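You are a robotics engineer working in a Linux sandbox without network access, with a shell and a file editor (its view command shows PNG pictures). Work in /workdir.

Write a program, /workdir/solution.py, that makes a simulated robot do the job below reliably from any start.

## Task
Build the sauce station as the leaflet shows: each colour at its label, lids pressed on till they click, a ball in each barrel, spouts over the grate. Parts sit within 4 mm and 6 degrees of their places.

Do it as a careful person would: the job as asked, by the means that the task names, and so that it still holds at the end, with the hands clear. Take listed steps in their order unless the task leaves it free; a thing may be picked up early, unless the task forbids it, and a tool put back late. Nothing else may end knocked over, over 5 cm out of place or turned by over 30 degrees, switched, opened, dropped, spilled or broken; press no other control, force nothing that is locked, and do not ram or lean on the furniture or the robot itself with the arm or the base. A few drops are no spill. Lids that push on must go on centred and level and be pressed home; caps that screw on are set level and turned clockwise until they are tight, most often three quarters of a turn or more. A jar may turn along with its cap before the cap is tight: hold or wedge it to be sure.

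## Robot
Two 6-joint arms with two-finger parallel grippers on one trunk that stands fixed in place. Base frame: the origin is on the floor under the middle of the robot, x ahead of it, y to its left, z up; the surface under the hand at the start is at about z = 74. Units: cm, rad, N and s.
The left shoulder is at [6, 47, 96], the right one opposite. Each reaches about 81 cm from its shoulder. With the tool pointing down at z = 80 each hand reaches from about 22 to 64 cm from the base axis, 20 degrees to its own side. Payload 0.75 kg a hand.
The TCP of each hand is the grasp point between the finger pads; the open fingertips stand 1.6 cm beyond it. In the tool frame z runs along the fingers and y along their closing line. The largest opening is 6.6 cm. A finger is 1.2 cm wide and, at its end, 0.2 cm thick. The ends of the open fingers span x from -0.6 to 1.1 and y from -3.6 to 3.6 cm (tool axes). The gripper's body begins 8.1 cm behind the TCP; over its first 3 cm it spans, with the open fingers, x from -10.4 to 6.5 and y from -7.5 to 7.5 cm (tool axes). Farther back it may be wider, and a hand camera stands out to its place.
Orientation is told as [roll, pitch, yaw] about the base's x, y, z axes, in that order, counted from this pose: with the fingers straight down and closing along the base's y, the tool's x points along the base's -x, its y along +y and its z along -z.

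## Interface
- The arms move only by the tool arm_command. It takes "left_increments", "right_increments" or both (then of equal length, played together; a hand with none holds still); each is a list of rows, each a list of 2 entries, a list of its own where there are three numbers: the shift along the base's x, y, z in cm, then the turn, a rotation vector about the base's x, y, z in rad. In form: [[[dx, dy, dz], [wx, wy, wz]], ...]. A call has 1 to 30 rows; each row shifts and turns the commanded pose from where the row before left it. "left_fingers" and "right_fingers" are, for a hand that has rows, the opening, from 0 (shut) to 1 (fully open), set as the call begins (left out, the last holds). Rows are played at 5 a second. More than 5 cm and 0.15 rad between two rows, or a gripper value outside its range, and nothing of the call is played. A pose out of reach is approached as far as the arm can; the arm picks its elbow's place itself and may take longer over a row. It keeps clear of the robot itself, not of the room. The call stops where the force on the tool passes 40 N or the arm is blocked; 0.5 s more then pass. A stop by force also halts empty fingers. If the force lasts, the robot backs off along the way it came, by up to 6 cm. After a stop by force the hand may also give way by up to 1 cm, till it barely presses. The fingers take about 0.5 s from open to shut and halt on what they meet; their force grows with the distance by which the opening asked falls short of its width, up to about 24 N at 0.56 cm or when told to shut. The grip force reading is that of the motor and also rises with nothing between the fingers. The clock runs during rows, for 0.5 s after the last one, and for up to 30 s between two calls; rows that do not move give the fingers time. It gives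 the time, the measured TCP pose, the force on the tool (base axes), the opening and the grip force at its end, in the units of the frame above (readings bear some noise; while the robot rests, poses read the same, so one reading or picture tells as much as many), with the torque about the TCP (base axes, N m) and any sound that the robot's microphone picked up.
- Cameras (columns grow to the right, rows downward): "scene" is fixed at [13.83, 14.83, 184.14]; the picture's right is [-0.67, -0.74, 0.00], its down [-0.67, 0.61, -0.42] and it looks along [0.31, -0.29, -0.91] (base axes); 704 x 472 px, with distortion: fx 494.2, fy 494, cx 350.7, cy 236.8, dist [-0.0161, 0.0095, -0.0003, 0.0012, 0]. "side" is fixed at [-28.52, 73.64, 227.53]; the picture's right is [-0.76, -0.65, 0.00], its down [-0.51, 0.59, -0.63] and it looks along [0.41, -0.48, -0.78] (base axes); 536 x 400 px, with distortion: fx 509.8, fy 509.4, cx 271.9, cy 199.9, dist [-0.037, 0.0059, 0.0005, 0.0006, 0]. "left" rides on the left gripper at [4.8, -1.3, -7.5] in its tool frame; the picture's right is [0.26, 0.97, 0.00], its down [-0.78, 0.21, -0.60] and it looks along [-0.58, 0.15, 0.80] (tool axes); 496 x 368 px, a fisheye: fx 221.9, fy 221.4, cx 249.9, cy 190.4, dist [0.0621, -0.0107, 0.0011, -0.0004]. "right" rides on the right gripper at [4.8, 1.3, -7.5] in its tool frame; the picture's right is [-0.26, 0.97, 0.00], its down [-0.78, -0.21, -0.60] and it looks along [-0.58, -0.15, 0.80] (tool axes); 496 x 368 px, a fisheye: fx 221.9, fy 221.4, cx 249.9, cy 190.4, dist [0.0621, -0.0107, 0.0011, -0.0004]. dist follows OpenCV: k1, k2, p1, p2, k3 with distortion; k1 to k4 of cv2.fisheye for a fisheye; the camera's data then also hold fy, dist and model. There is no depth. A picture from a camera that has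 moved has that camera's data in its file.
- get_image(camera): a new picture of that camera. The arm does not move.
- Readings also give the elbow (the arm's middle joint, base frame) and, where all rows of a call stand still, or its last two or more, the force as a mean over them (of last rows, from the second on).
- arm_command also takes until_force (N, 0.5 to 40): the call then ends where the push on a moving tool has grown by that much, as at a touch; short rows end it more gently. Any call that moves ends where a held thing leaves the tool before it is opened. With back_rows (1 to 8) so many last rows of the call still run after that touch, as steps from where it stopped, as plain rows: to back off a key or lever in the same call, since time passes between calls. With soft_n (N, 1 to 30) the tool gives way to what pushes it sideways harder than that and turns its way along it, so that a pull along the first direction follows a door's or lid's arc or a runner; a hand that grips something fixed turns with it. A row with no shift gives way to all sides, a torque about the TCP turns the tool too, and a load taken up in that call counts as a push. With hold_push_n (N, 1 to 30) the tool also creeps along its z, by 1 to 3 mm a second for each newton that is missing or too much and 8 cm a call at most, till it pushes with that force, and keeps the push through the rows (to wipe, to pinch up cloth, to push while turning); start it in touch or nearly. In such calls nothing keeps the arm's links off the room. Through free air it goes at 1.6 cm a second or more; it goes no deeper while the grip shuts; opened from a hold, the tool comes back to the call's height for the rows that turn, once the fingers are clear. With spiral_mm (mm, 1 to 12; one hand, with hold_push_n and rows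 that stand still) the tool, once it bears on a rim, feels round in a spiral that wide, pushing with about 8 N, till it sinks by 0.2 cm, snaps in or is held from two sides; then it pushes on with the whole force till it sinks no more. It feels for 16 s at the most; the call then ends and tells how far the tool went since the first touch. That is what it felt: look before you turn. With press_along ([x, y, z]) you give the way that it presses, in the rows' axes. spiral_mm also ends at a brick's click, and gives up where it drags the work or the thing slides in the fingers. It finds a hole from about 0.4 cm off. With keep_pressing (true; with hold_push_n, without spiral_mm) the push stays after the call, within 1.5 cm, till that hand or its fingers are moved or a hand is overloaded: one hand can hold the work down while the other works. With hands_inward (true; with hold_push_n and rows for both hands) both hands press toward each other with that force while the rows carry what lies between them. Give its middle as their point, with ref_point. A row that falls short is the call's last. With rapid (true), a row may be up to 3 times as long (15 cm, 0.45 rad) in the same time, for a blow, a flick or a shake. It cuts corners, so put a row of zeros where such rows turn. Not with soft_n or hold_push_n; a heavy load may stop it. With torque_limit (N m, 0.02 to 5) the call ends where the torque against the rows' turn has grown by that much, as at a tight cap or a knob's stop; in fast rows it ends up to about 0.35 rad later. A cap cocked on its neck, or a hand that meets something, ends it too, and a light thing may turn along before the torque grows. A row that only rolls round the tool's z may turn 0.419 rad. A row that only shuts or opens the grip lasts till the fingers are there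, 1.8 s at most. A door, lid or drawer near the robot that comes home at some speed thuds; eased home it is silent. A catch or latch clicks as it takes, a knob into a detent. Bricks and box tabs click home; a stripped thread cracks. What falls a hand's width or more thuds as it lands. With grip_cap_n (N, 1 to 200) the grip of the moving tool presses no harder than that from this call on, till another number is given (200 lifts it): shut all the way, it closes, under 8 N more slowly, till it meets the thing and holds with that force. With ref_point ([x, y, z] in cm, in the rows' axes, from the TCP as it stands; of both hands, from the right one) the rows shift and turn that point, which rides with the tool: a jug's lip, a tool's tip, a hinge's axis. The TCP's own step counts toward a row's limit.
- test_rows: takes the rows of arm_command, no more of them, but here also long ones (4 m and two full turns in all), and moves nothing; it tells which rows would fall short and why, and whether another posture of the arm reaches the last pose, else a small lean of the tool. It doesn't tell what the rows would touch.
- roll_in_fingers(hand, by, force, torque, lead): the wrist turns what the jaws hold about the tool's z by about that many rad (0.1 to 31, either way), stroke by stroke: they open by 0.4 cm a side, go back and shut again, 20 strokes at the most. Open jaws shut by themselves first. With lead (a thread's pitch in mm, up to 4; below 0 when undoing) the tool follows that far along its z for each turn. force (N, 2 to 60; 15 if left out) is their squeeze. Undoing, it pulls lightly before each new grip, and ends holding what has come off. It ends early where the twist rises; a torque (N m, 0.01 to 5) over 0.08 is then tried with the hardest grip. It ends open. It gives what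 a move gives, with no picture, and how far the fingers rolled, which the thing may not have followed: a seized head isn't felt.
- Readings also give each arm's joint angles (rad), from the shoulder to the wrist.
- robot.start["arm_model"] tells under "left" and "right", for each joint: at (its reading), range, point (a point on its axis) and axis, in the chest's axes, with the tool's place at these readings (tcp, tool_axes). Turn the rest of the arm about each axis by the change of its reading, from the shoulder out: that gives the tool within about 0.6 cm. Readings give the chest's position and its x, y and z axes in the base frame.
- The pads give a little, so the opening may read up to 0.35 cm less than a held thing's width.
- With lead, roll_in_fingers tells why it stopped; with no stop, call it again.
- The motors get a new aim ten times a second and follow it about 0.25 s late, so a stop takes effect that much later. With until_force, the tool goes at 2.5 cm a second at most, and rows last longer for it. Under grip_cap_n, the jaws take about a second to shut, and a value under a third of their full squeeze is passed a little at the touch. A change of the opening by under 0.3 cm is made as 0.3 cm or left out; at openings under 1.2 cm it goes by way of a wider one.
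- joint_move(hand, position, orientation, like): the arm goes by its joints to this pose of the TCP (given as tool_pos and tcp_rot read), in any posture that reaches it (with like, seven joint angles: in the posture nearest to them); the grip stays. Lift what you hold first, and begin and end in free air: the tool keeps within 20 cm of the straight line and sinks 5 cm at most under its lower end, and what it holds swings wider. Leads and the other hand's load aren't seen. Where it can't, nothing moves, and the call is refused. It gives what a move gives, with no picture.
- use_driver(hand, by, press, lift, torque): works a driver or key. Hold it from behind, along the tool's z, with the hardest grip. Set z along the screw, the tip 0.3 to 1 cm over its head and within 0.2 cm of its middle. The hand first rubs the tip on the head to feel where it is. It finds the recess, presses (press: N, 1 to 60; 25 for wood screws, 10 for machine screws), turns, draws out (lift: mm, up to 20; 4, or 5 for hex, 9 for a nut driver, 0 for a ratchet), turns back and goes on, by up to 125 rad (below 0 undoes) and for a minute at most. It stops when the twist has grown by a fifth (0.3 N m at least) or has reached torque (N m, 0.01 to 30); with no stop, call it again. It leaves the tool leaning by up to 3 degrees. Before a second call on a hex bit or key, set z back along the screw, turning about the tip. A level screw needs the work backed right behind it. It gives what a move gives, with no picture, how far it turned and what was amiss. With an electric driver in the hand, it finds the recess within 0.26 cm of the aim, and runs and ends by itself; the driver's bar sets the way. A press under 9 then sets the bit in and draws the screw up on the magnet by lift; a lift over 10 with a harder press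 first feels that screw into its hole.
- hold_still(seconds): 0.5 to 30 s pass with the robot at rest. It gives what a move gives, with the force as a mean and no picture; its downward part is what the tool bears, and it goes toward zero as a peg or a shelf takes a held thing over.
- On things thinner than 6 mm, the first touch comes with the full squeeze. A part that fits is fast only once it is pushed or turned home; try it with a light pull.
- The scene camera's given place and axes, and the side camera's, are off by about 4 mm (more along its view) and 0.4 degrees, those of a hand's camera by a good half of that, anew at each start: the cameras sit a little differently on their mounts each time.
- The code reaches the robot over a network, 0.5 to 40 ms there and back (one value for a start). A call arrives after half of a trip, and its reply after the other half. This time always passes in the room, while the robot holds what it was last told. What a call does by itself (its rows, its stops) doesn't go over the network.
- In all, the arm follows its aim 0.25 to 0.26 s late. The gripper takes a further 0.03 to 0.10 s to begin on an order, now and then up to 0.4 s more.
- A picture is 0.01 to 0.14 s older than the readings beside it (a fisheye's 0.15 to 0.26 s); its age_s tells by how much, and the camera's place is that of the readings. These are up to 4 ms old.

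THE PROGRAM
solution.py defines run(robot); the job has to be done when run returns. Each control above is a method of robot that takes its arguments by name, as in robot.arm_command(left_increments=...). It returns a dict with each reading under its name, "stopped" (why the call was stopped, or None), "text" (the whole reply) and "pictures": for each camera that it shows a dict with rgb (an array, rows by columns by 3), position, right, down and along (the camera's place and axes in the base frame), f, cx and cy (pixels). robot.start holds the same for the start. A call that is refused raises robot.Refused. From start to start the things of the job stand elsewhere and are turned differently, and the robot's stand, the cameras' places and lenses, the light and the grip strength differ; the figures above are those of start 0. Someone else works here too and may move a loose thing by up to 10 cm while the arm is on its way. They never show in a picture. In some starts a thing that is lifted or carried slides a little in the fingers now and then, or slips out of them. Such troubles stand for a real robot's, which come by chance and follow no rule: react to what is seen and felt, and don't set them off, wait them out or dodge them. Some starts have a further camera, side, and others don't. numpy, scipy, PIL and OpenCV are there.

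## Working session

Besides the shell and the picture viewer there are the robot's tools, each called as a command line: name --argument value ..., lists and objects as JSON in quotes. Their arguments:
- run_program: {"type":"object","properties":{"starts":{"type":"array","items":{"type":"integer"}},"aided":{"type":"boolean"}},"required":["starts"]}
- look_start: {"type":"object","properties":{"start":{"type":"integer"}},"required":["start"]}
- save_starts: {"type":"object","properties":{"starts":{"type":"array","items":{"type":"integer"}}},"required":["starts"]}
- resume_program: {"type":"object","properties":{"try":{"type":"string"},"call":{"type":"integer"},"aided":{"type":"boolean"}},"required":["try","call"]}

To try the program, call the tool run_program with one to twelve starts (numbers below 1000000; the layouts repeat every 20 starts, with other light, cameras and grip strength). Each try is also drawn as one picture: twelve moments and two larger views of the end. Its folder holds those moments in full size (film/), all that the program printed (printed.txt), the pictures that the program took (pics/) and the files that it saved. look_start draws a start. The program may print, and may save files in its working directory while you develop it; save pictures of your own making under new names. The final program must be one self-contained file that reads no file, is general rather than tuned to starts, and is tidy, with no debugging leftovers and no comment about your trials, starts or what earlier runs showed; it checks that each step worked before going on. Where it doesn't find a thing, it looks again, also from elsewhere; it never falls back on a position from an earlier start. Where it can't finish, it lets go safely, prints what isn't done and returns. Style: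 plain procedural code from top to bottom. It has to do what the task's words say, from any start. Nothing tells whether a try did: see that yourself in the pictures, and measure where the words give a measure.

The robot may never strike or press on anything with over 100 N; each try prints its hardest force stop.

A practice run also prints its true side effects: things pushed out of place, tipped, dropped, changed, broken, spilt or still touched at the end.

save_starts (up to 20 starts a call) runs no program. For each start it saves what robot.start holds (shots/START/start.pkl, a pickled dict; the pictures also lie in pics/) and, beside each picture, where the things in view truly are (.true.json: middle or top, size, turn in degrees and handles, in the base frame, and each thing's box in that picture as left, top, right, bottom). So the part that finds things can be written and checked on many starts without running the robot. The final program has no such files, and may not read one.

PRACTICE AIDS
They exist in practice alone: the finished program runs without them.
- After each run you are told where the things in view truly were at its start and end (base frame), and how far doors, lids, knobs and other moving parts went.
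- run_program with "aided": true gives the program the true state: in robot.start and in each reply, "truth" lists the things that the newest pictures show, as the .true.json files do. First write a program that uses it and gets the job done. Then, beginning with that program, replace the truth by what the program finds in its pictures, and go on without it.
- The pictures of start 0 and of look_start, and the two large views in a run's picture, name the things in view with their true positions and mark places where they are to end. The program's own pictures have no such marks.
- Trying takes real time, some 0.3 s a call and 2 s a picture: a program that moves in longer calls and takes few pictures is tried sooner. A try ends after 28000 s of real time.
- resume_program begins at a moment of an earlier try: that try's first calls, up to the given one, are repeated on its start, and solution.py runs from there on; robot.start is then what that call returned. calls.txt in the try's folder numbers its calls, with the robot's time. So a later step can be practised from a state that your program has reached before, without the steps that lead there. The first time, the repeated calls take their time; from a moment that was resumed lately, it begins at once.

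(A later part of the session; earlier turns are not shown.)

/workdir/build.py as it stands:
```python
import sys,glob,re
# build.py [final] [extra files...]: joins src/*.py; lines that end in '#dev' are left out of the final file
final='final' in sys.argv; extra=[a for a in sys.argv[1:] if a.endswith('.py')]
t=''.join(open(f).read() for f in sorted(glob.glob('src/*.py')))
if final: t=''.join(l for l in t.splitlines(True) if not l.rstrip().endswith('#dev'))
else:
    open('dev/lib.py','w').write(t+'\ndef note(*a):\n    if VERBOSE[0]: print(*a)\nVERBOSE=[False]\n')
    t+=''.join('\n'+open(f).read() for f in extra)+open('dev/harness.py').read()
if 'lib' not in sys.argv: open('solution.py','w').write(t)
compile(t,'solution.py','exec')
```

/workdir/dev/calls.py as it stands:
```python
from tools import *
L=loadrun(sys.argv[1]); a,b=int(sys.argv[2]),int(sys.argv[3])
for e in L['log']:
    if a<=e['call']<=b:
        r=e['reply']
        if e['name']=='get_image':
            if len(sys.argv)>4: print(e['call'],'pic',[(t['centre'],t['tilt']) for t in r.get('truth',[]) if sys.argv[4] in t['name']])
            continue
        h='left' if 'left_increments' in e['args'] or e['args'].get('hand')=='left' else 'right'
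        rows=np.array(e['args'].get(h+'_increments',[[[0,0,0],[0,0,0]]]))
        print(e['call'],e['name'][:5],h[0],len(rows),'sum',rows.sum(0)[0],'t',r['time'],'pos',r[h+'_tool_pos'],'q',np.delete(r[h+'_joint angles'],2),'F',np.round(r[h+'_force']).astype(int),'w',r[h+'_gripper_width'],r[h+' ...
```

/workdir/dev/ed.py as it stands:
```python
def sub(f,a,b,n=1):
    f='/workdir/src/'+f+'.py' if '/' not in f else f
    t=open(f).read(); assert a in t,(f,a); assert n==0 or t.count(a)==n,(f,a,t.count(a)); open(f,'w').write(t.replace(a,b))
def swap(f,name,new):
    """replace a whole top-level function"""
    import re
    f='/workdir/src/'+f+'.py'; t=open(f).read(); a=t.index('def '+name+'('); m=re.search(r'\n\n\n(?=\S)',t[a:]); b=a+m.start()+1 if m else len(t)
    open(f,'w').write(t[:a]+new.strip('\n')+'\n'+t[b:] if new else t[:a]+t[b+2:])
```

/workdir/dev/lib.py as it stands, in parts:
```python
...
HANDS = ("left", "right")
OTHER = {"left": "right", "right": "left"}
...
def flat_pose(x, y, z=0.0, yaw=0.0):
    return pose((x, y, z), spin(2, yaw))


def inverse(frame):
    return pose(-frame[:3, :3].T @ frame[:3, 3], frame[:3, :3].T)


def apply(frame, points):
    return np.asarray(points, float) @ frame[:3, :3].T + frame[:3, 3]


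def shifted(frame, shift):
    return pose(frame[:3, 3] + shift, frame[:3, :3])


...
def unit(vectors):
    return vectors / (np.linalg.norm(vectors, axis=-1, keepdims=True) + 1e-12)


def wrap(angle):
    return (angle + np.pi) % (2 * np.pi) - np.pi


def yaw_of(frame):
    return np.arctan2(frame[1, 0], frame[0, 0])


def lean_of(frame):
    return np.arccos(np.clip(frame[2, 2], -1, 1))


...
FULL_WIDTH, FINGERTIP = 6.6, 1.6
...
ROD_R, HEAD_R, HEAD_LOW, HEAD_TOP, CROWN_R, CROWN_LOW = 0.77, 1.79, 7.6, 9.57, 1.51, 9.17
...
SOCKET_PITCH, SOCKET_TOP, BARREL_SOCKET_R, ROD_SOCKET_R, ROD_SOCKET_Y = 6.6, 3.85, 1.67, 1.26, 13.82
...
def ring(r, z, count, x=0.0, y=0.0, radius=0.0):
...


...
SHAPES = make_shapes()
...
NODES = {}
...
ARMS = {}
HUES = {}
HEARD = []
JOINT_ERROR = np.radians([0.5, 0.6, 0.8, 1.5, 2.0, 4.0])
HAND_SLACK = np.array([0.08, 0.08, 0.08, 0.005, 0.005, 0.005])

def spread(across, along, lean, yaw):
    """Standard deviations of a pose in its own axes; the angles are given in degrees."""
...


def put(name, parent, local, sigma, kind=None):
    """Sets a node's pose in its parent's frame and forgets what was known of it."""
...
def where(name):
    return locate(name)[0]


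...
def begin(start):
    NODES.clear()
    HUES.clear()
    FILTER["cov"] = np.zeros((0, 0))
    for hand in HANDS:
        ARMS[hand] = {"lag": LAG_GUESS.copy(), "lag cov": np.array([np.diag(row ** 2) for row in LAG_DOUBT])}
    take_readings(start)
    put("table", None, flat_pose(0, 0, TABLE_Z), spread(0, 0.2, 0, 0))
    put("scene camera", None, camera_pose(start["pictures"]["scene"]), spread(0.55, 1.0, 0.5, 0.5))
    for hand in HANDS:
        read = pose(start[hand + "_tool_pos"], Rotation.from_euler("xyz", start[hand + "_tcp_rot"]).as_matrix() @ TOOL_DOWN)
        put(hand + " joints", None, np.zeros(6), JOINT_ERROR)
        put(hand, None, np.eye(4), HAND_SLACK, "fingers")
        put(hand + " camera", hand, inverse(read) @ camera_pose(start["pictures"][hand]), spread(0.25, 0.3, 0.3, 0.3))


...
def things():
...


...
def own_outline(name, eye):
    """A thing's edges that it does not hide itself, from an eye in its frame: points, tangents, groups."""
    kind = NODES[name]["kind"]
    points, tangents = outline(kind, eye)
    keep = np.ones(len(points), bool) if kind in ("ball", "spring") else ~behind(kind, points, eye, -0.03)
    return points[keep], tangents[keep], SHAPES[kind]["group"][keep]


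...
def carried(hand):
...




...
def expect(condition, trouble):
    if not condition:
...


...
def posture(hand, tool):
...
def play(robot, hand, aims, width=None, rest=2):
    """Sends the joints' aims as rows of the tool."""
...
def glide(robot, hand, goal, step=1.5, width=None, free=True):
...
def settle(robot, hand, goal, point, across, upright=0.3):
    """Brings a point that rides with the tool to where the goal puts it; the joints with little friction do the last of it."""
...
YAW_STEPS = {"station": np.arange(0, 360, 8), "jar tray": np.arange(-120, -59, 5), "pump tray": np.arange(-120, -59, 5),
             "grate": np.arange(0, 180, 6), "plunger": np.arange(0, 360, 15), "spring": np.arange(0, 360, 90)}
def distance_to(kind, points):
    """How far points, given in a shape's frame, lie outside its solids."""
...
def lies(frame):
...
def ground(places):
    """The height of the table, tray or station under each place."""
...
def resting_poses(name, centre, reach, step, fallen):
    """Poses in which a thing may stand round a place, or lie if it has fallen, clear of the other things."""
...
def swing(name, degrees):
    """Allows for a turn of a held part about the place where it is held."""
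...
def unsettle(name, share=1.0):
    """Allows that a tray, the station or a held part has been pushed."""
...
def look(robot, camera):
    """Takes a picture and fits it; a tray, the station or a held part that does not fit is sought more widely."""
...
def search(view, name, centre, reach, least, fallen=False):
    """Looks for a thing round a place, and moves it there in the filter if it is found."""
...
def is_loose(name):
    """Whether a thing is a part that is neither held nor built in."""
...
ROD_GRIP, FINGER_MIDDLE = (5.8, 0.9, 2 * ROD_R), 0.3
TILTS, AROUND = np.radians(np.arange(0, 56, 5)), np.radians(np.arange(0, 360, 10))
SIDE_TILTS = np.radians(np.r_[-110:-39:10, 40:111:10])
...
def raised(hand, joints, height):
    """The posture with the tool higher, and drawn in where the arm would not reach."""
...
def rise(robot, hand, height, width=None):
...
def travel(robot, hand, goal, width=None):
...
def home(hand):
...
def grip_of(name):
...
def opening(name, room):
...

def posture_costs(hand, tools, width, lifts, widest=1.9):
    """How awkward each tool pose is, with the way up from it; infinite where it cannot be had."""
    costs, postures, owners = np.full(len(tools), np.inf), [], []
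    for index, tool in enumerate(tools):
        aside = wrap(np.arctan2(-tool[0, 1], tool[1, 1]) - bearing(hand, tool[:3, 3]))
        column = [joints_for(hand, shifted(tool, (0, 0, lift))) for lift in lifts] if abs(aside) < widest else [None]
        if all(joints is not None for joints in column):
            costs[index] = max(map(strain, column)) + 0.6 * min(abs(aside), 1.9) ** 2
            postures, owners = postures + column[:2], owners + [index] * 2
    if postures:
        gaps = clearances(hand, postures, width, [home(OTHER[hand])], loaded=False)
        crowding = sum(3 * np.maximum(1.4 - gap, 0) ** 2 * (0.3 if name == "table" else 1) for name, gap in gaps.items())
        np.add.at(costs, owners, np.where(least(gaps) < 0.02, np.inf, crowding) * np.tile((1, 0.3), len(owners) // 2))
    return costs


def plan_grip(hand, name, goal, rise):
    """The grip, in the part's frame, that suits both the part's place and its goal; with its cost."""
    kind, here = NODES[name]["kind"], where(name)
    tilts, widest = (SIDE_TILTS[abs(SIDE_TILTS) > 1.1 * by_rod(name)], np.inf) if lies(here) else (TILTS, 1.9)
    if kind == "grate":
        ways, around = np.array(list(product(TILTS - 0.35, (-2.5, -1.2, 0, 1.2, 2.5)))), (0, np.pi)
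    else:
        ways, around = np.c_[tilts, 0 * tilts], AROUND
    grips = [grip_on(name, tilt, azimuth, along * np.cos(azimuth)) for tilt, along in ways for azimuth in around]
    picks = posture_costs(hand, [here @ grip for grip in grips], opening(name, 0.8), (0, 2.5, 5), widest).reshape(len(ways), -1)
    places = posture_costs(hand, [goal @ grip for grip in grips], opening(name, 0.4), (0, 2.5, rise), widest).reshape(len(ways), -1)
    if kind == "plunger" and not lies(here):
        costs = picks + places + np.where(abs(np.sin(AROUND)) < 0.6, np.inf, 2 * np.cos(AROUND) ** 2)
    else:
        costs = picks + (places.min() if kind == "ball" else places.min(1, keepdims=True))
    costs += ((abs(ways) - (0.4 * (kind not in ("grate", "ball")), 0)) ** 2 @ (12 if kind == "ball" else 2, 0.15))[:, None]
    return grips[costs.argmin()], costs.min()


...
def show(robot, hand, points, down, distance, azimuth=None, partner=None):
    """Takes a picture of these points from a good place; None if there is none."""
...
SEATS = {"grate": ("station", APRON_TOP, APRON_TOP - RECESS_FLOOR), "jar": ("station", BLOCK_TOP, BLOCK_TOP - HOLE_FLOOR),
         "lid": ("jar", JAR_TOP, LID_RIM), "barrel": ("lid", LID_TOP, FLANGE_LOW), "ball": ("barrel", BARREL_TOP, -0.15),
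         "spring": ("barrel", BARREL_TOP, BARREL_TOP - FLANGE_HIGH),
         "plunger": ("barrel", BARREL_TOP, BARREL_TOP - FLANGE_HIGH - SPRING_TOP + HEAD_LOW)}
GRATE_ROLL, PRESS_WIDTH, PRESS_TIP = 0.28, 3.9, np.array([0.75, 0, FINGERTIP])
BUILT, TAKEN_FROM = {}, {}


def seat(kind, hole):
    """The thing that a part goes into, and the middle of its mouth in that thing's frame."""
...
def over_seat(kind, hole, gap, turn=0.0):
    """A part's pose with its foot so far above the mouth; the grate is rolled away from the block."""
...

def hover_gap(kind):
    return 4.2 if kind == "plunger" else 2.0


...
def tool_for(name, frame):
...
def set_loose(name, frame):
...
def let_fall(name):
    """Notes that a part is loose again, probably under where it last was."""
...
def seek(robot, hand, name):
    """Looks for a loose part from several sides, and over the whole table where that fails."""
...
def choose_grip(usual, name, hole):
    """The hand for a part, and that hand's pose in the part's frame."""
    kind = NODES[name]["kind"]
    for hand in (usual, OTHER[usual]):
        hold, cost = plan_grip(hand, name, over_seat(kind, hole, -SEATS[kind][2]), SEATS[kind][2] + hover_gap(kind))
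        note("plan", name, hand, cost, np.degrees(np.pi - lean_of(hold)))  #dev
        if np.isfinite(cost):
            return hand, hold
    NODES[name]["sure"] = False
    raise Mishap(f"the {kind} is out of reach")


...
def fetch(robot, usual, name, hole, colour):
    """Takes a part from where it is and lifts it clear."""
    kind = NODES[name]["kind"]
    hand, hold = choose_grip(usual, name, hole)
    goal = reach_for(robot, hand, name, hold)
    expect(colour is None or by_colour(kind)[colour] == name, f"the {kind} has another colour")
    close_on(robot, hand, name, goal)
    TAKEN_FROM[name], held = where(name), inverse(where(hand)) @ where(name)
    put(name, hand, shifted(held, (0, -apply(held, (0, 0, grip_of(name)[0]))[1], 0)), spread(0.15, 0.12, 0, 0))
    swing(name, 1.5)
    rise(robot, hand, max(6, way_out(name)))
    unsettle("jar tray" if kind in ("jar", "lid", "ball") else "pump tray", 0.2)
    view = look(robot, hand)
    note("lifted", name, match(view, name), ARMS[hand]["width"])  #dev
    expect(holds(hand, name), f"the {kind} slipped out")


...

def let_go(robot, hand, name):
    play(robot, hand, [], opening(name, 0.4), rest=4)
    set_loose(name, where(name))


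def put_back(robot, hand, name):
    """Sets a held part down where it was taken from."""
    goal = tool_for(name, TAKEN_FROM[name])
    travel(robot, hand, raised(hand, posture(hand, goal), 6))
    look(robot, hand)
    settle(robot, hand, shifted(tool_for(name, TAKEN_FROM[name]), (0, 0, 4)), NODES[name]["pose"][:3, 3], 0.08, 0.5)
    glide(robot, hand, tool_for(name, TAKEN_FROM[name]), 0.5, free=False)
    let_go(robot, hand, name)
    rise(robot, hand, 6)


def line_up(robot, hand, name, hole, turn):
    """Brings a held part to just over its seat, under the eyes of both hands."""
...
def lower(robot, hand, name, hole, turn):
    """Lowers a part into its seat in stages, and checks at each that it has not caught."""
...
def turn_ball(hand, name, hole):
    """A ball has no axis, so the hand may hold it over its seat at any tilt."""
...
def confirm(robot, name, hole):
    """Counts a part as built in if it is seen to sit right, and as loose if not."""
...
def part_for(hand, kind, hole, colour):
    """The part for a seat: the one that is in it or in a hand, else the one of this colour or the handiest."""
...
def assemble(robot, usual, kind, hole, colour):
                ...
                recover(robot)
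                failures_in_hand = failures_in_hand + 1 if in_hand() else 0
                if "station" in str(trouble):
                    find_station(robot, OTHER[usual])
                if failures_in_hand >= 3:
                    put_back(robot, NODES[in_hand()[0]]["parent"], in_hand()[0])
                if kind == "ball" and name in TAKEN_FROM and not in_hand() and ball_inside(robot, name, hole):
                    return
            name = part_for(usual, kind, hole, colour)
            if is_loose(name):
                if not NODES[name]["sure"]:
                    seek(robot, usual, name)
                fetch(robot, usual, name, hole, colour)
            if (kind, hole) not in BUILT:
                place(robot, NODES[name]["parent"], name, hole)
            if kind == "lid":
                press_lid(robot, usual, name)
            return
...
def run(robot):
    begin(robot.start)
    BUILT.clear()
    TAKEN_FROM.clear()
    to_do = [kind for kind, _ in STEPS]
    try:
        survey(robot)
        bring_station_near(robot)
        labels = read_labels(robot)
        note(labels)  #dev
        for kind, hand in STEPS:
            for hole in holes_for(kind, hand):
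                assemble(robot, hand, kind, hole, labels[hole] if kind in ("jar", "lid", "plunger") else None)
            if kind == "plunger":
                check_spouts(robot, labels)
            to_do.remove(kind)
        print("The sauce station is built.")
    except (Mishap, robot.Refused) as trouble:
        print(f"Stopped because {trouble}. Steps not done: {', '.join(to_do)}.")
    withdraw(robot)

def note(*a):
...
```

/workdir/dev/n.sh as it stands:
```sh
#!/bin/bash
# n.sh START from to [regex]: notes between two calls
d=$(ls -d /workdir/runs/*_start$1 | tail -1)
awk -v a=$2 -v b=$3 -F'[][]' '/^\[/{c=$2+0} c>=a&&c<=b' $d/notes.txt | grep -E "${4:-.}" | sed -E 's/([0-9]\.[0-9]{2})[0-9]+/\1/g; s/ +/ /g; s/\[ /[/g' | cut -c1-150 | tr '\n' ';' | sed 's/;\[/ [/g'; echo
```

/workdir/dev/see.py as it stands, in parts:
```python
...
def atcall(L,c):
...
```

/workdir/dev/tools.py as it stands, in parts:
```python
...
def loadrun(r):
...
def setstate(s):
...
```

```bash
cd /workdir && cat > tmp/e2.py <<'EOF'
import sys; sys.path.insert(0,'dev')
from ed import *
sub('i_job','BUILT, TAKEN_FROM = {}, {}\n','')
sub('c_state','HEARD = []\n','HEARD = []\nBUILT, TAKEN_FROM = {}, {}\n')
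sub('c_state','''    NODES.clear()
    HUES.clear()
''','''    for store in (NODES, HUES, BUILT, TAKEN_FROM):
        store.clear()
''')
sub('i_job','''    BUILT.clear()
    TAKEN_FROM.clear()
''','')
swap('g_plan','by_rod','''
def has_fallen(name):
    """Whether a part lies on its side, or did so when it was taken."""
    return lies(TAKEN_FROM[name] if NODES[name]["parent"] in HANDS else where(name))


def by_rod(name):
    """Whether this is a plunger that has to be held by its rod: when it lies, the spout bars the way to its head."""
    return NODES[name]["kind"] == "plunger" and has_fallen(name)
''')
sub('g_plan','''def posture_costs(hand, tools, width, lifts, widest=1.9):''','''def posture_costs(hand, tools, width, lifts, any_way_round=False):''')
sub('g_plan','if abs(aside) < widest else','if abs(aside) < 1.9 or any_way_round else')
sub('g_plan','''    kind, here = NODES[name]["kind"], where(name)
    tilts, widest = (SIDE_TILTS[abs(SIDE_TILTS) > 1.1 * by_rod(name)], np.inf) if lies(here) else (TILTS, 1.9)
''','''    kind, here, fallen = NODES[name]["kind"], where(name), has_fallen(name)
    tilts = SIDE_TILTS[abs(SIDE_TILTS) > 1.1 * by_rod(name)] if fallen else TILTS
''')
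sub('g_plan',', widest).reshape',', fallen).reshape',0)
sub('g_plan','and not lies(here):','and not fallen:')
sub('i_job','''def hover_gap(kind):''','''def sink_of(name):
    """How far a held part is lowered into its seat; fingers on a plunger's rod have to stop over the spring."""
    return SEATS[NODES[name]["kind"]][2] - (HEAD_LOW - ROD_GRIP[0] + 1.2) * by_rod(name)


def hover_gap(kind):''')
sub('i_job','''over_seat(kind, hole, -SEATS[kind][2]), SEATS[kind][2] + hover_gap(kind))''','''over_seat(kind, hole, -sink_of(name)), sink_of(name) + hover_gap(kind))''')
sub('i_job','''    kind = NODES[name]["kind"]
    sink = SEATS[kind][2]
''','''    kind, sink = NODES[name]["kind"], sink_of(name)
''')
sub('i_job','swing(name, 1.5)\n    rise(','swing(name, 5 if has_fallen(name) else 1.5)\n    rise(')
swap('i_job','let_go','''
def let_go(robot, hand, name):
    """Opens the fingers, and draws them out from under the head of a plunger that they have held by its rod."""
    under_head = by_rod(name) and not lies(where(name))
    play(robot, hand, [], opening(name, 1.5 if under_head else 0.4), rest=4)
    set_loose(name, where(name))
    if under_head:
        glide(robot, hand, shifted(where(hand), -3 * unit(where(hand)[:3, 2] * (1, 1, 0))), 0.6, free=False)
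''')
swap('i_job','put_back','''
def watch(robot, hand, frame, name, postures):
    """Has the other hand look at a held part's foot as it will be in this pose, clear of these postures."""
    sights = np.r_[ring(grip_of(name)[2] / 2, 0, 10)[:, :3], ring(0.8, 1.5, 6)[:, :3]]
    show(robot, OTHER[hand], apply(frame, sights), 0.55, 17, None, postures)


def put_back(robot, hand, name):
    """Sets a held part down where it was taken from."""
    above = shifted(TAKEN_FROM[name], (0, 0, SOCKET_TOP + 0.5))
    postures = [posture(hand, tool_for(name, frame)) for frame in (above, TAKEN_FROM[name])]
    watch(robot, hand, above, name, postures + [raised(hand, postures[0], 4)])
    travel(robot, hand, raised(hand, postures[0], 2))
    unsettle(name, 0.5)
    for _ in range(3):
        for camera in HANDS:
            look(robot, camera)
        settle(robot, hand, tool_for(name, above), NODES[name]["pose"][:3, 3], 0.08, 0.5)
    glide(robot, hand, tool_for(name, TAKEN_FROM[name]), 0.5, free=False)
    expect(where(name)[2, 3] - TAKEN_FROM[name][2, 3] < 1.0, f"the {NODES[name]['kind']} cannot be put back")
    let_go(robot, hand, name)
    rise(robot, hand, 6)
''')
swap('i_job','place','''
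def choose_turn(hand, name, hole):
    """How a held part is best turned in its seat; a plunger that can only go in askew is set right afterwards."""
    kind, sink = NODES[name]["kind"], sink_of(name)
    turns = np.array([0, np.pi]) if kind == "grate" else AROUND
    costs = posture_costs(hand, [tool_for(name, over_seat(kind, hole, -sink, turn)) for turn in turns], opening(name, 0.4),
                          (0, 2.5, sink + hover_gap(kind)), has_fallen(name))
    if kind == "plunger":
        costs += np.where(abs(np.sin(turns)) > 0.9, np.inf, (6 if by_rod(name) else 30) * (turns != 0) + wrap(turns) ** 2)
    note("place", name, hole, costs.min(), np.degrees(turns[costs.argmin()]))  #dev
    expect(np.isfinite(costs.min()), f"the {kind}'s seat is out of reach")
    return turns[costs.argmin()]


def place(robot, hand, name, hole):
    """Carries a held part to its seat, lines it up, lowers it, lets go and checks it."""
    kind = NODES[name]["kind"]
    if kind == "ball":
        turn_ball(hand, name, hole)
    turn = choose_turn(hand, name, hole)
    postures = [posture(hand, tool_for(name, over_seat(kind, hole, gap, turn))) for gap in (0.5, hover_gap(kind), -sink_of(name))]
    watch(robot, hand, over_seat(kind, hole, 0.5), name, postures + [raised(hand, postures[2], 6)])
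    travel(robot, hand, posture(hand, tool_for(name, over_seat(kind, hole, hover_gap(kind), turn))))
    line_up(robot, hand, name, hole, turn)
    HEARD.clear()
    lower(robot, hand, name, hole, turn)
    let_go(robot, hand, name)
    base, mouth = seat(kind, hole)
    put(name, base, flat_pose(*(mouth - (0, 0, SEATS[kind][2])), yaw_of(inverse(where(base)) @ where(name))),
        spread(0.12, 0.15, 1, 4 * (kind in YAW_STEPS)))
    unsettle("station", 0.1)
    rise(robot, hand, 4)
    rise(robot, hand, 2, FULL_WIDTH)
    confirm(robot, name, hole)
''')
sub('i_job','''            name = part_for(usual, kind, hole, colour)
            if is_loose(name):''','''                if name and colour is None and is_loose(name) and not NODES[name]["sure"]:
                    with suppress(Mishap):
                        seek(robot, usual, name)
            name = part_for(usual, kind, hole, colour)
            if is_loose(name):''')
EOF
./py tmp/e2.py && python build.py && cat > tmp/t27.py <<'EOF'
from see import *
import re
rng=np.random.default_rng(1)
for run_ in sys.argv[1:]:
    L=loadrun(run_); txt=open(L['dir']+'/notes.txt').read()
    for kind,hand in (('jar','left'),('barrel','right'),('spring','right'),('plunger','right')):
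        out=[]
        for m in list(re.finditer(r'\[(\d+)\] lifted (%s \d)'%kind,txt))[:3]:
            hole=int(re.search(r'place %s (\d)'%m[2],txt[m.end():])[1])
            for k in range(3):
                e=atcall(L,int(m[1])); setstate(e['state']); name=m[2]
                for h in HANDS: ARMS[h]['joints']=home(h)
                c=where(name)[:3,3]; let_fall(name)
                for tries in range(50):
                    fr=resting_poses(name,c,9,1.5,True); fr=fr[fr[:,2,2]<.5]; f=fr[rng.integers(len(fr))]
                    pts=apply(f,SHAPES[kind]['edges'][:,:3])
                    if np.ptp(ground(pts))<.01 and all(distance_to(NODES[o]['kind'],apply(inverse(where(o)),pts)).min()>.8 for o in things() if o!=name): break
                set_loose(name,f); t=time.time()
                try:
                    h,hold=choose_grip(hand,name,hole); cost=plan_grip(h,name,over_seat(kind,hole,-sink_of(name)),sink_of(name)+hover_gap(kind))[1]
                    out.append(f"{h[0]}{np.degrees(np.pi-lean_of(hold))*np.sign(-hold[2,0]):.0f}:{cost:.0f}")
                except Mishap: out.append('--')
        print(run_,kind,' '.join(out),flush=True)
EOF
time ./py tmp/t27.py 165 147 153
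```

```text
165 jar -- l80:13 l50:5 l50:3 l50:3 l50:4 l50:5 l50:4 l50:4
165 barrel r40:8 r50:5 r-70:9 r40:6 r40:5 r40:7 r-60:8 r40:6 r80:11
165 spring r50:4 r50:3 r-80:11 r50:4 r-90:10 r-90:8 r50:4 r50:6 r-90:9
165 plunger r80:11 r80:8 r80:10 r70:9 r-80:11 r80:9 r80:8 r-70:10 r-80:10
147 jar l50:4 l50:4 l90:22 l50:4 l50:4 l50:4 l50:4 l50:6 l50:8
147 barrel r90:14 r60:6 r80:8 r40:7 r50:5 r40:6 r90:10 r50:7 r60:6
147 spring r50:6 r50:9 r-90:11 r50:6 r60:4 r-90:10 r-90:8 r-90:8 r50:7
147 plunger r-100:19 r-70:11 r-90:16 r-80:11 r70:9 -- r70:9 r80:12 r-70:10
153 jar l50:3 -- l50:7 l50:5 l50:4 l50:4 l90:14 l50:6 l50:5
153 barrel r40:6 r80:7 r40:8 r40:7 r-60:7 r-60:7 r-60:7 r40:4 r60:6
153 spring r50:7 -- r-90:12 r80:6 r80:6 r-60:8 r90:12 r50:4 r70:5
153 plunger r80:8 r80:9 r80:11 r-80:10 r-70:10 r80:8 r-70:9 r70:8 --
real	1m55.551s
user	1m55.296s
sys	0m0.224s
```

```bash
cd /workdir && cat > dev/x_drop.py <<'EOF'


_job = run
_ODDS = {"grate": 0.0, "jar": 0.4, "lid": 0.3, "barrel": 1, "ball": 0.3, "spring": 1, "plunger": 1}
class _Dropper:
    """Practice only: lets go of some parts in mid-carry."""
    def __init__(self, robot):
        self._r = robot; self.start = robot.start; self.Refused = robot.Refused
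        self.rng = np.random.default_rng(int(robot.start["pictures"]["scene"]["rgb"].sum()))
        self.plan = {k: int(self.rng.integers(3 if k != "grate" else 1)) for k, p in _ODDS.items() if self.rng.random() < p}
    def __getattr__(self, name): return getattr(self._r, name)
    def arm_command(self, **kw):
        hand = "left" if "left_increments" in kw else "right"; rows = kw[hand + "_increments"]
        kind = NODES[carried(hand)[0]]["kind"] if carried(hand) else None
        if kind in self.plan and sum(k[0] == kind for k in BUILT) == self.plan[kind] and np.hypot(*np.sum(rows, 0)[0][:2]) > 6:
            del self.plan[kind]; m = 1 + int(self.rng.random() * 0.55 * len(rows))
            self._r.arm_command(**{hand + "_increments": rows[:m]})
            self._r.arm_command(**{hand + "_increments": rows[m:m + 1] + [[[0, 0, 0], [0, 0, 0]]] * 3, hand + "_fingers": 1.0})
            r = self._r.arm_command(**{hand + "_increments": [[[0, 0, 0], [0, 0, 0]]] * 5, hand + "_fingers": 0.0})
            return dict(r, stopped="DROPPED")
        return self._r.arm_command(**kw)
def run(robot):
    _job(_Dropper(robot))
EOF
python build.py dev/x_drop.py; cat tmp/t3.py | head -30; (time ./py tmp/t3.py "(5,(48,-3.2,-90))" 2>&1 | tail -5)
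```

```text
from mock import *
install(); lib.survey=lambda r:look_(r,0); lib.bring_station_near=lambda r:True; b=lib.begin; lib.begin=lambda s:None
def note(*a):
    if a[0]=='plan': print(f'{a[1][:2]}{a[1][-1]} {a[2][0]}{a[3]:.1f}/{a[4]:.0f}',end=' ')
    if a[0] in('tight route','no viewpoint'): print(*[np.round(x,2) if not isinstance(x,(str,dict)) else x for x in a],end=' | ')
lib.note=note
for a in sys.argv[1:]:
    a=eval(a); layout(*a); print(a)
    m=Mock(); m.start=None; t=time.time(); run(m); print(round(time.time()-t),STAT)
(5, (48, -3.2, -90))
gre r11.6/5 tight route right -2.31 [4.06 1.64] {'surroundings': 0.4} | ja1 l7.7/50 ja0 l3.1/35 ja2 l3.1/35 li0 l8.5/50 li2 l6.8/30 li1 l6.3/15 ba0 r4.4/45 ba1 r3.7/30 ba2 r3.3/15 ba0 l4.8/0 NO OVERHEAD
ba1 l4.2/0 ba2 l3.8/0 sp0 r2.3/40 sp1 r1.9/25 sp2 r1.5/10 pl2 r5.1/45 pl0 r4.7/40 pl1 r3.8/30 The sauce station is built.
21 {'pics': 228, 'rows': 2252}
real	0m21.124s
user	0m20.632s
sys	0m0.681s
```

run_program --starts '[141,143,146,148,151,156]' --aided true

```text
start 141: the program ran to its end; ended at 979 s after 514 calls; force stops 0; side effects: none; picture: runs/019_start141/film.png
truly, at the start (base frame, cm): sauce station middle [43.6, -4.4, 77.3], turned -88.0 degrees; brown sauce jar middle [53.8, 17.5, 79.4], turned -90.0 degrees; pump barrel middle [40.7, -24.7, 80.4], turned -87.0 degrees; valve ball middle [34.8, 33.2, 75.2], turned -90.0 degrees; pump spring middle [33.2, -25.7, 76.6], turned -87.0 degrees; brown plunger middle [52.0, -37.3, 79.1], turned -87.0 degrees; yellow sauce jar middle [53.8, 34.9, 79.4], turned -90.0 degrees; pump barrel middle [41.0, -31.3, 80.4], turned -87.0 degrees; valve ball middle [34.8, 26.2, 75.2], turned -90.0 degrees; pump spring middle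 [33.5, -32.1, 76.6], turned -87.0 degrees; yellow plunger middle [51.3, -24.1, 79.1], turned -87.0 degrees; red sauce jar middle [53.8, 26.2, 79.4], turned -90.0 degrees; pump barrel middle [41.4, -37.9, 80.4], turned -87.0 degrees; valve ball middle [34.8, 19.2, 75.2], turned -90.0 degrees; pump spring middle [33.9, -38.4, 76.6], turned -87.0 degrees; red plunger middle [51.6, -30.7, 79.1], turned -87.0 degrees
truly, at the end (base frame, cm): sauce station middle [38.2, -3.1, 77.3], turned -86.0 degrees; brown sauce jar middle [40.9, 5.8, 80.2], turned -105.0 degrees; pump barrel middle [40.9, 5.8, 82.4], turned -35.0 degrees; valve ball middle [34.8, 33.2, 75.2], turned -90.0 degrees; pump spring middle [33.0, -25.2, 76.6], turned -87.0 degrees; brown plunger middle [51.8, -36.9, 79.0], turned -86.0 degrees; yellow sauce jar middle [41.4, -2.9, 80.2], turned -122.0 degrees; pump barrel middle [48.0, -23.8, 76.2], turned 139.0 degrees; valve ball middle [34.8, 26.2, 75.2], turned -90.0 degrees; pump spring middle [33.4, -31.6, 76.6], turned -87.0 degrees; yellow plunger middle [51.0, -23.6, 79.0], turned -88.0 degrees; red sauce jar middle [41.8, -11.4, 80.2], turned -75.0 degrees; pump barrel middle [41.3, -2.9, 82.4], turned -47.0 degrees; valve ball middle [34.8, 19.2, 75.2], turned -90.0 degrees; pump spring middle [33.7, -38.0, 76.6], turned -87.0 degrees; red plunger middle [51.4, -30.3, 79.0], turned -87.0 degrees
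mishap 109 jar 0 the jar is not where it was
mishap 127 jar 0 DROPPED
mishap 344 barrel 1 DROPPED
mishap 418 barrel 1 the barrel is out of reach
mishap 428 barrel 1 the barrel is not where it was
mishap 434 barrel 1 the barrel is out of reach
mishap 442 barrel 1 the barrel is not where it was
mishap 450 barrel 1 the barrel is not where it was
mishap 458 barrel 1 the barrel is not where it was
mishap 466 barrel 1 the barrel is not where it was
mishap 474 barrel 1 the barrel is not where it was
mishap 482 barrel 1 the barrel is not where it was
mishap 491 barrel 1 the barrel is not where it was
mishap 500 barrel 1 the barrel is not where it was
mishap 509 barrel 1 the barrel is not where it was
Stopped because the barrel is not where it was. Steps not done: barrel, ball, spring, plunger.
calls 514 real 869 cpu 116

start 143: the program ran to its end; ended at 1644 s after 909 calls; force stops 0; side effects: none; picture: runs/019_start143/film.png
truly, at the start (base frame, cm): sauce station middle [53.5, -4.0, 77.3], turned 84.0 degrees; brown sauce jar middle [60.5, 18.4, 79.4], turned -90.0 degrees; pump barrel middle [44.9, -24.5, 80.4], turned -90.0 degrees; valve ball middle [41.5, 34.1, 75.2], turned -90.0 degrees; pump spring middle [37.4, -25.0, 76.6], turned -90.0 degrees; brown plunger middle [55.6, -37.6, 79.1], turned -90.0 degrees; yellow sauce jar middle [60.5, 35.8, 79.4], turned -90.0 degrees; pump barrel middle [45.0, -31.1, 80.4], turned -90.0 degrees; valve ball middle [41.5, 27.1, 75.2], turned -90.0 degrees; pump spring middle [37.5, -31.4, 76.6], turned -90.0 degrees; yellow plunger middle [55.5, -24.4, 79.1], turned -90.0 degrees; red sauce jar middle [60.5, 27.1, 79.4], turned -90.0 degrees; pump barrel middle [45.0, -37.7, 80.4], turned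 -90.0 degrees; valve ball middle [41.5, 20.1, 75.2], turned -90.0 degrees; pump spring middle [37.5, -37.8, 76.6], turned -90.0 degrees; red plunger middle [55.6, -31.0, 79.1], turned -90.0 degrees
truly, at the end (base frame, cm): sauce station middle [44.7, -5.2, 77.3], turned -3.0 degrees; brown sauce jar middle [36.2, -1.6, 80.2], turned -113.0 degrees; pump barrel middle [44.8, -2.0, 82.4], turned -74.0 degrees; valve ball middle [36.3, -1.7, 78.4], turned -123.0 degrees; pump spring middle [53.6, -2.4, 88.9], turned -122.0 degrees; brown plunger middle [44.6, -5.0, 88.4], turned -4.0 degrees; yellow sauce jar middle [44.9, -2.0, 80.2], turned -133.0 degrees; pump barrel middle [53.6, -2.4, 82.4], turned -104.0 degrees; valve ball middle [44.8, -2.0, 78.4], turned -112.0 degrees; pump spring middle [44.7, -2.0, 88.9], turned -55.0 degrees; yellow plunger middle [50.1, -15.3, 75.5], turned -109.0 degrees; red sauce jar middle [53.6, -2.5, 80.2], turned -72.0 degrees; pump barrel middle [36.2, -1.7, 82.4], turned -44.0 degrees; valve ball middle [53.6, -2.3, 78.4], turned -94.0 degrees; pump spring middle [36.1, -1.6, 88.9], turned -53.0 degrees; red plunger middle [53.3, -5.4, 88.4], turned -4.0 degrees
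mishap 138 jar 1 DROPPED
mishap 314 lid 2 the lid does not go in
mishap 470 barrel 2 DROPPED
mishap 671 spring 1 DROPPED
mishap 778 plunger 0 DROPPED
mishap 800 plunger 0 the plunger is not where it was
mishap 820 plunger 0 the plunger is out of reach
mishap 824 plunger 0 the plunger is out of reach
mishap 859 plunger 0 the plunger is out of reach
mishap 863 plunger 0 the plunger is out of reach
mishap 867 plunger 0 the plunger is out of reach
mishap 871 plunger 0 the plunger is out of reach
mishap 875 plunger 0 the plunger is out of reach
mishap 879 plunger 0 the plunger is out of reach
mishap 883 plunger 0 the plunger is out of reach
mishap 887 plunger 0 the plunger is out of reach
mishap 891 plunger 0 the plunger is out of reach
mishap 895 plunger 0 the plunger is out of reach
mishap 899 plunger 0 the plunger is out of reach
mishap 903 plunger 0 the plunger is out of reach
Stopped because the plunger is out of reach. Steps not done: plunger.
calls 909 real 1574 cpu 220

start 146: the program ran to its end; ended at 829 s after 473 calls; force stops 0; side effects: none; picture: runs/019_start146/film.png
truly, at the start (base frame, cm): sauce station middle [48.7, -9.1, 77.3], turned -86.0 degrees; brown sauce jar middle [59.0, 11.9, 79.4], turned -95.0 degrees; pump barrel middle [49.5, -30.2, 80.4], turned -96.0 degrees; valve ball middle [41.3, 29.0, 75.2], turned -95.0 degrees; pump spring middle [42.0, -29.9, 76.6], turned -96.0 degrees; brown plunger middle [58.8, -44.4, 79.1], turned -96.0 degrees; yellow sauce jar middle [60.3, 29.2, 79.4], turned -95.0 degrees; pump barrel middle [48.9, -36.7, 80.4], turned -96.0 degrees; valve ball middle [40.7, 22.1, 75.2], turned -95.0 degrees; pump spring middle [41.4, -36.3, 76.6], turned -96.0 degrees; yellow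 plunger middle [60.1, -31.2, 79.1], turned -96.0 degrees; red sauce jar middle [59.7, 20.6, 79.4], turned -95.0 degrees; pump barrel middle [48.2, -43.3, 80.4], turned -96.0 degrees; valve ball middle [40.2, 15.1, 75.2], turned -95.0 degrees; pump spring middle [40.8, -42.7, 76.6], turned -96.0 degrees; red plunger middle [59.5, -37.8, 79.1], turned -96.0 degrees
truly, at the end (base frame, cm): sauce station middle [42.3, -7.2, 77.3], turned -89.0 degrees; brown sauce jar middle [45.3, 1.5, 80.2], turned -109.0 degrees; pump barrel middle [45.3, 1.5, 82.4], turned -77.0 degrees; valve ball middle [41.3, 29.0, 75.2], turned -95.0 degrees; pump spring middle [42.1, -29.4, 76.6], turned -95.0 degrees; brown plunger middle [58.9, -43.8, 79.0], turned -97.0 degrees; yellow sauce jar middle [45.5, -7.1, 80.2], turned -109.0 degrees; pump barrel middle [54.3, -28.9, 76.3], turned -41.0 degrees; valve ball middle [40.7, 22.1, 75.2], turned -95.0 degrees; pump spring middle [41.4, -35.9, 76.6], turned -95.0 degrees; yellow plunger middle [60.1, -30.8, 79.0], turned -96.0 degrees; red sauce jar middle [45.7, -15.8, 80.2], turned -158.0 degrees; pump barrel middle [45.5, -7.0, 82.4], turned -60.0 degrees; valve ball middle [40.2, 15.1, 75.2], turned -95.0 degrees; pump spring middle [40.8, -42.3, 76.6], turned -95.0 degrees; red plunger middle [59.5, -37.3, 79.0], turned -97.0 degrees
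mishap 319 barrel 1 DROPPED
mishap 390 barrel 1 the barrel is not where it was
mishap 398 barrel 1 the barrel is not where it was
mishap 405 barrel 1 the barrel is not where it was
mishap 412 barrel 1 the barrel is not where it was
mishap 419 barrel 1 the barrel is not where it was
mishap 426 barrel 1 the barrel is not where it was
mishap 433 barrel 1 the barrel is not where it was
mishap 440 barrel 1 the barrel is not where it was
mishap 447 barrel 1 the barrel is not where it was
mishap 454 barrel 1 the barrel is not where it was
mishap 461 barrel 1 the barrel is not where it was
mishap 468 barrel 1 the barrel is not where it was
Stopped because the barrel is not where it was. Steps not done: barrel, ball, spring, plunger.
calls 473 real 766 cpu 91

start 148: the program ran to its end; ended at 357 s after 189 calls; force stops 0; side effects: none; picture: runs/019_start148/film.png
truly, at the start (base frame, cm): sauce station middle [46.7, -3.8, 77.3], turned -89.0 degrees; brown sauce jar middle [54.3, 16.9, 79.4], turned -89.0 degrees; pump barrel middle [42.3, -26.5, 80.4], turned -94.0 degrees; valve ball middle [35.0, 32.3, 75.2], turned -89.0 degrees; pump spring middle [34.8, -26.5, 76.6], turned -94.0 degrees; brown plunger middle [52.1, -40.4, 79.1], turned -94.0 degrees; yellow sauce jar middle [54.0, 34.3, 79.4], turned -89.0 degrees; pump barrel middle [41.9, -33.1, 80.4], turned -94.0 degrees; valve ball middle [35.1, 25.3, 75.2], turned -89.0 degrees; pump spring middle [34.4, -32.9, 76.6], turned -94.0 degrees; yellow plunger middle [53.0, -27.2, 79.1], turned -94.0 degrees; red sauce jar middle [54.1, 25.6, 79.4], turned -89.0 degrees; pump barrel middle [41.5, -39.7, 80.4], turned -94.0 degrees; valve ball middle [35.2, 18.3, 75.2], turned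 -89.0 degrees; pump spring middle [34.0, -39.3, 76.6], turned -94.0 degrees; red plunger middle [52.5, -33.8, 79.1], turned -94.0 degrees
truly, at the end (base frame, cm): sauce station middle [37.2, -3.8, 77.3], turned -90.0 degrees; brown sauce jar middle [40.4, 4.8, 80.2], turned -108.0 degrees; pump barrel middle [42.3, -26.1, 80.4], turned -93.0 degrees; valve ball middle [35.0, 32.3, 75.2], turned -89.0 degrees; pump spring middle [34.8, -26.2, 76.6], turned -93.0 degrees; brown plunger middle [52.1, -39.7, 79.0], turned -97.0 degrees; yellow sauce jar middle [40.4, -3.9, 80.2], turned -139.0 degrees; pump barrel middle [41.9, -32.7, 80.4], turned -94.0 degrees; valve ball middle [35.1, 25.3, 75.2], turned -89.0 degrees; pump spring middle [34.4, -32.6, 76.6], turned -94.0 degrees; yellow plunger middle [52.9, -26.5, 79.0], turned -97.0 degrees; red sauce jar middle [40.4, -12.5, 80.2], turned -77.0 degrees; pump barrel middle [41.5, -39.3, 80.4], turned -94.0 degrees; valve ball middle [35.2, 18.3, 75.2], turned -89.0 degrees; pump spring middle [34.1, -39.0, 76.6], turned -94.0 degrees; red plunger middle [52.5, -33.0, 79.0], turned -99.0 degrees
mishap 158 jar 2 row 3 (left hand): the held thing left the tool
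mishap 163 jar 2 the jar is out of reach
mishap 165 jar 2 there is no brown jar left
mishap 167 jar 2 there is no brown jar left
mishap 169 jar 2 there is no brown jar left
mishap 171 jar 2 there is no brown jar left
mishap 173 jar 2 there is no brown jar left
mishap 175 jar 2 there is no brown jar left
mishap 177 jar 2 there is no brown jar left
mishap 179 jar 2 there is no brown jar left
mishap 181 jar 2 there is no brown jar left
mishap 183 jar 2 there is no brown jar left
Stopped because there is no brown jar left. Steps not done: jar, lid, barrel, ball, spring, plunger.
calls 189 real 293 cpu 27

start 151: the program ran to its end; ended at 892 s after 510 calls; force stops 0; side effects: none; picture: runs/019_start151/film.png
truly, at the start (base frame, cm): sauce station middle [41.3, -3.7, 77.3], turned -96.0 degrees; brown sauce jar middle [56.2, 17.2, 79.4], turned -91.0 degrees; pump barrel middle [42.5, -26.6, 80.4], turned -97.0 degrees; valve ball middle [37.4, 33.1, 75.2], turned -91.0 degrees; pump spring middle [35.0, -26.2, 76.6], turned -97.0 degrees; brown plunger middle [51.4, -41.1, 79.1], turned -97.0 degrees; yellow sauce jar middle [56.4, 34.6, 79.4], turned -91.0 degrees; pump barrel middle [41.6, -33.2, 80.4], turned -97.0 degrees; valve ball middle [37.3, 26.1, 75.2], turned -91.0 degrees; pump spring middle [34.2, -32.6, 76.6], turned -97.0 degrees; yellow plunger middle [53.0, -28.0, 79.1], turned -97.0 degrees; red sauce jar middle [56.3, 25.9, 79.4], turned -91.0 degrees; pump barrel middle [40.8, -39.7, 80.4], turned -97.0 degrees; valve ball middle [37.3, 19.1, 75.2], turned -91.0 degrees; pump spring middle [33.4, -38.9, 76.6], turned -97.0 degrees; red plunger middle [52.2, -34.5, 79.1], turned -97.0 degrees
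truly, at the end (base frame, cm): sauce station middle [38.7, -3.1, 77.3], turned -85.0 degrees; brown sauce jar middle [41.1, 5.8, 80.2], turned -104.0 degrees; pump barrel middle [45.0, -21.9, 77.6], turned -59.0 degrees; valve ball middle [37.4, 33.1, 75.2], turned -91.0 degrees; pump spring middle [35.0, -25.6, 76.6], turned -97.0 degrees; brown plunger middle [51.4, -40.1, 79.0], turned -104.0 degrees; yellow sauce jar middle [41.9, -2.9, 80.2], turned -132.0 degrees; pump barrel middle [41.0, 5.7, 82.4], turned -94.0 degrees; valve ball middle [37.3, 26.1, 75.2], turned -91.0 degrees; pump spring middle [34.2, -32.0, 76.6], turned -97.0 degrees; yellow plunger middle [53.0, -27.3, 79.0], turned -99.0 degrees; red sauce jar middle [42.7, -11.4, 80.2], turned -75.0 degrees; pump barrel middle [42.0, -2.8, 82.4], turned -53.0 degrees; valve ball middle [37.3, 19.1, 75.2], turned -91.0 degrees; pump spring middle [33.4, -38.3, 76.6], turned -97.0 degrees; red plunger middle [52.2, -34.0, 79.0], turned -96.0 degrees
mishap 124 jar 0 DROPPED
mishap 421 barrel 0 DROPPED
mishap 429 barrel 0 the barrel is not where it was
mishap 438 barrel 0 the barrel is not where it was
mishap 448 barrel 0 the barrel is not where it was
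mishap 455 barrel 0 the barrel is not where it was
mishap 462 barrel 0 the barrel is not where it was
mishap 469 barrel 0 the barrel is not where it was
mishap 476 barrel 0 the barrel is not where it was
mishap 483 barrel 0 the barrel is not where it was
mishap 490 barrel 0 the barrel is not where it was
mishap 497 barrel 0 the barrel is not where it was
mishap 504 barrel 0 the barrel is not where it was
Stopped because the barrel is not where it was. Steps not done: barrel, ball, spring, plunger.
calls 510 real 826 cpu 106

start 156: the program ran to its end; ended at 1737 s after 893 calls; force stops 0; side effects: none; picture: runs/019_start156/film.png
truly, at the start (base frame, cm): sauce station middle [51.6, 2.5, 77.3], turned 178.0 degrees; brown sauce jar middle [55.0, 18.1, 79.4], turned -88.0 degrees; pump barrel middle [45.5, -24.2, 80.4], turned -91.0 degrees; valve ball middle [35.4, 33.1, 75.2], turned -88.0 degrees; pump spring middle [38.0, -24.6, 76.6], turned -91.0 degrees; brown plunger middle [55.9, -37.6, 79.1], turned -91.0 degrees; yellow sauce jar middle [54.3, 35.5, 79.4], turned -88.0 degrees; pump barrel middle [45.4, -30.8, 80.4], turned -91.0 degrees; valve ball middle [35.7, 26.1, 75.2], turned -88.0 degrees; pump spring middle [37.9, -31.0, 76.6], turned -91.0 degrees; yellow plunger middle [56.1, -24.4, 79.1], turned -91.0 degrees; red sauce jar middle [54.7, 26.8, 79.4], turned -88.0 degrees; pump barrel middle [42.6, -38.5, 80.4], turned -174.0 degrees; valve ball middle [35.9, 19.2, 75.2], turned -88.0 degrees; pump spring middle [37.7, -37.4, 76.6], turned -91.0 degrees; red plunger middle [56.0, -31.0, 79.1], turned -91.0 degrees
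truly, at the end (base frame, cm): sauce station middle [39.4, -2.1, 77.3], turned -86.0 degrees; brown sauce jar middle [42.0, 6.7, 80.2], turned -106.0 degrees; pump barrel middle [42.0, 6.7, 82.4], turned -88.0 degrees; valve ball middle [42.0, 6.6, 78.4], turned -105.0 degrees; pump spring middle [42.0, 6.7, 88.9], turned -111.0 degrees; brown plunger middle [48.5, -32.9, 81.2], turned -59.0 degrees; yellow sauce jar middle [42.5, -1.9, 80.2], turned -136.0 degrees; pump barrel middle [43.1, -10.4, 82.4], turned -57.0 degrees; valve ball middle [43.1, -10.3, 78.4], turned -113.0 degrees; pump spring middle [42.6, -2.1, 88.8], turned -95.0 degrees; yellow plunger middle [49.7, -19.5, 85.1], turned -77.0 degrees; red sauce jar middle [43.0, -10.4, 80.2], turned -79.0 degrees; pump barrel middle [42.6, -2.0, 82.4], turned -132.0 degrees; valve ball middle [42.6, -2.0, 78.4], turned -108.0 degrees; pump spring middle [68.7, -11.6, 75.6], turned 144.0 degrees; red plunger middle [49.3, -26.6, 83.0], turned -59.0 degrees
mishap 275 lid 0 DROPPED
mishap 408 barrel 1 DROPPED
mishap 444 barrel 2 the barrel is not where it was
mishap 581 ball 0 DROPPED
mishap 644 spring 0 DROPPED
mishap 726 spring 2 a pose is out of reach
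mishap 739 spring 2 the spring does not go in
mishap 751 spring 2 the spring does not go in
mishap 792 spring 2 row 15 (right hand): the arm was blocked
mishap 811 spring 2 row 10 (right hand): the held thing left the tool
mishap 821 spring 2 the spring is not where it was
mishap 831 spring 2 the spring is not where it was
mishap 841 spring 2 the spring is not where it was
mishap 866 spring 2 a pose is out of reach
mishap 873 spring 2 row 6 (right hand): the held thing left the tool
mishap 878 spring 2 the spring is out of reach
mishap 887 spring 2 the spring is not where it was
Stopped because the spring is not where it was. Steps not done: spring, plunger.
calls 893 real 1566 cpu 195
```

```bash
cd /workdir && dev/n.sh 148 140 167; ./py dev/calls.py 148 150 166 "brown sauce jar" | cut -c1-160 | grep pic; dev/n.sh 143 772 860 "search|MISHAP|missing|plan|before|placed|turned"; ./py dev/see.py 143 4 270 780:plunger_0:18 782:plunger_0:18+ 800:plunger_0:18+ 820:plunger_0:18+ @141 420:barrel_1:12+ @146 390:barrel_1:12+ @151 429:barrel_0:12+ @148 162:jar_2:12+
```

```text
[140] inspect jar 0 right 0.79 [140] placed jar 0 [0.07 -0.04 -0.01] 0.25 -50.12 [140] plan jar 2 left 3.01 25. [143] before jar 2 0.73 [145] before jar 2 0.7 [146] down [0.05 0.02 0.21] [146] at grip [-0.12 0.05 -0.17] [147] grip jar 5.29 [149] lifted jar 2 0.7 5.29 [149] place jar 2 0 0.01 340. [154] align [-0.03 0.03 1.37] [-0.11 0.48 0.58] [0.78, 0.61] [0.77, 0.82] [156] STOPPED stopped in row 3 (left hand): the held thing left the tool; the commanded pose is now the measured one [158] MISHAP jar 2 stopped in row 3 (left hand): the held thing left the tool; the commanded pose is now the measured one [163] missing jar 2 0.11 [163] search jar 2 left camera [0.47 0.43 0.42 0.42] [32.7 5.07 75.53] [163] search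 jar 2 left camera [0.92 0.88 0.86 0.84] [32.58 9.89 78.27] [163] plan jar 2 left inf 110. [163] plan jar 2 right inf 110. [163] MISHAP jar 2 the jar is out of reach [165] MISHAP jar 2 there is no brown jar left [167] MISHAP jar 2 there is no brown jar left;
151 pic [([54.4, 16.9, 85.6], 0)]
153 pic [([40.2, 4.7, 87.3], 1)]
154 pic [([40.2, 4.8, 87.3], 1)]
163 pic [([40.4, 4.8, 80.2], 0)]
[778] MISHAP plunger 0 DROPPED [783] missing plunger 0 0.01 [783] search plunger 0 right camera [0.37 0.36 0.36 0.34] [55.51 -23.64 74.4 ] [783] search plunger 0 right camera [0.39 0.38 0.37 0.36] [46.09 -13.02 74.06] [785] missing plunger 0 0. [785] search plunger 0 right camera [0.37 0.36 0.33 0.33] [53.68 -14.44 74.03] [785] search plunger 0 right camera [0.45 0.45 0.45 0.44] [56. -6.2 80.6] [787] missing plunger 0 0.03 [787] search plunger 0 left camera [0.28 0.27 0.26 0.26] [51.17 -15.97 74.04] [787] search plunger 0 left camera [0.33 0. 0. 0. ] [61.47 -37.31 75.02] [791] search plunger 0 scene camera [0.55 0.53 0.51 0.51] [39. -6.28 76.27] [794] turned plunger 0 90. 0.41 0.68 [794] missing plunger 0 0.26 [794] search plunger 0 right camera [0.4 0. 0. 0. ] [30.92 -9.8 75.59] [794] search plunger 0 right camera [0.52 0.47 0. 0. ] [42.76 -15.08 76.52] [794] plan plunger 0 right 19.47 90. [798] before plunger 0 0.4 [800] before plunger 0 0.37 [800] MISHAP plunger 0 the plunger is not where it was [806] missing plunger 0 0.29 [806] search plunger 0 right camera [0. 0. 0. 0.] [42.4 -11.81 75.58] [806] search plunger 0 right camera [0.42 0.33 0.3 0.3 ] [40.5 -11.72 74.57] [808] turned plunger 0 285. 0.22 0.48 [808] missing plunger 0 0.12 [808] search plunger 0 right camera [0.33 0.33 0.32 0.32] [45.15 -14.9 74.03] [808] search plunger 0 right camera [0.41 0.37 0.33 0.3 ] [40.37 -5.19 76.42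] [811] search plunger 0 left camera [0 0 0 0] [42.81 -16.1 75.89] [815] search plunger 0 scene camera [0.55 0.53 0.5 0.5 ] [38.98 -6.28 76.3 ] [818] turned plunger 0 93. 0.41 0.8 [818] missing plunger 0 0.26 [818] search plunger 0 right camera [0.3 0. 0. 0. ] [44.37 -6.42 75.6 ] [818] search plunger 0 right camera [0. 0. 0. 0.] [36.79 -10.71 75.56] [820] turned plunger 0 312. 0.16 0.47 [820] plan plunger 0 right inf 110. [820] plan plunger 0 left inf 110. [820] MISHAP plunger 0 the plunger is out of reach [824] plan plunger 0 right inf 110. [824] plan plunger 0 left inf 110. [824] MISHAP plunger 0 the plunger is out of reach [826] plan plunger 2 right 4.15 25. [829] before plunger 2 0.56 [831] before plunger 2 0.47 [857] placed plunger 2 [-0.03 -0.05 0.02] 0.5 -0.25 [859] plan plunger 0 right inf 110. [859] plan plunger 0 left inf 110. [859] MISHAP plunger 0 the plunger is out of reach;
```

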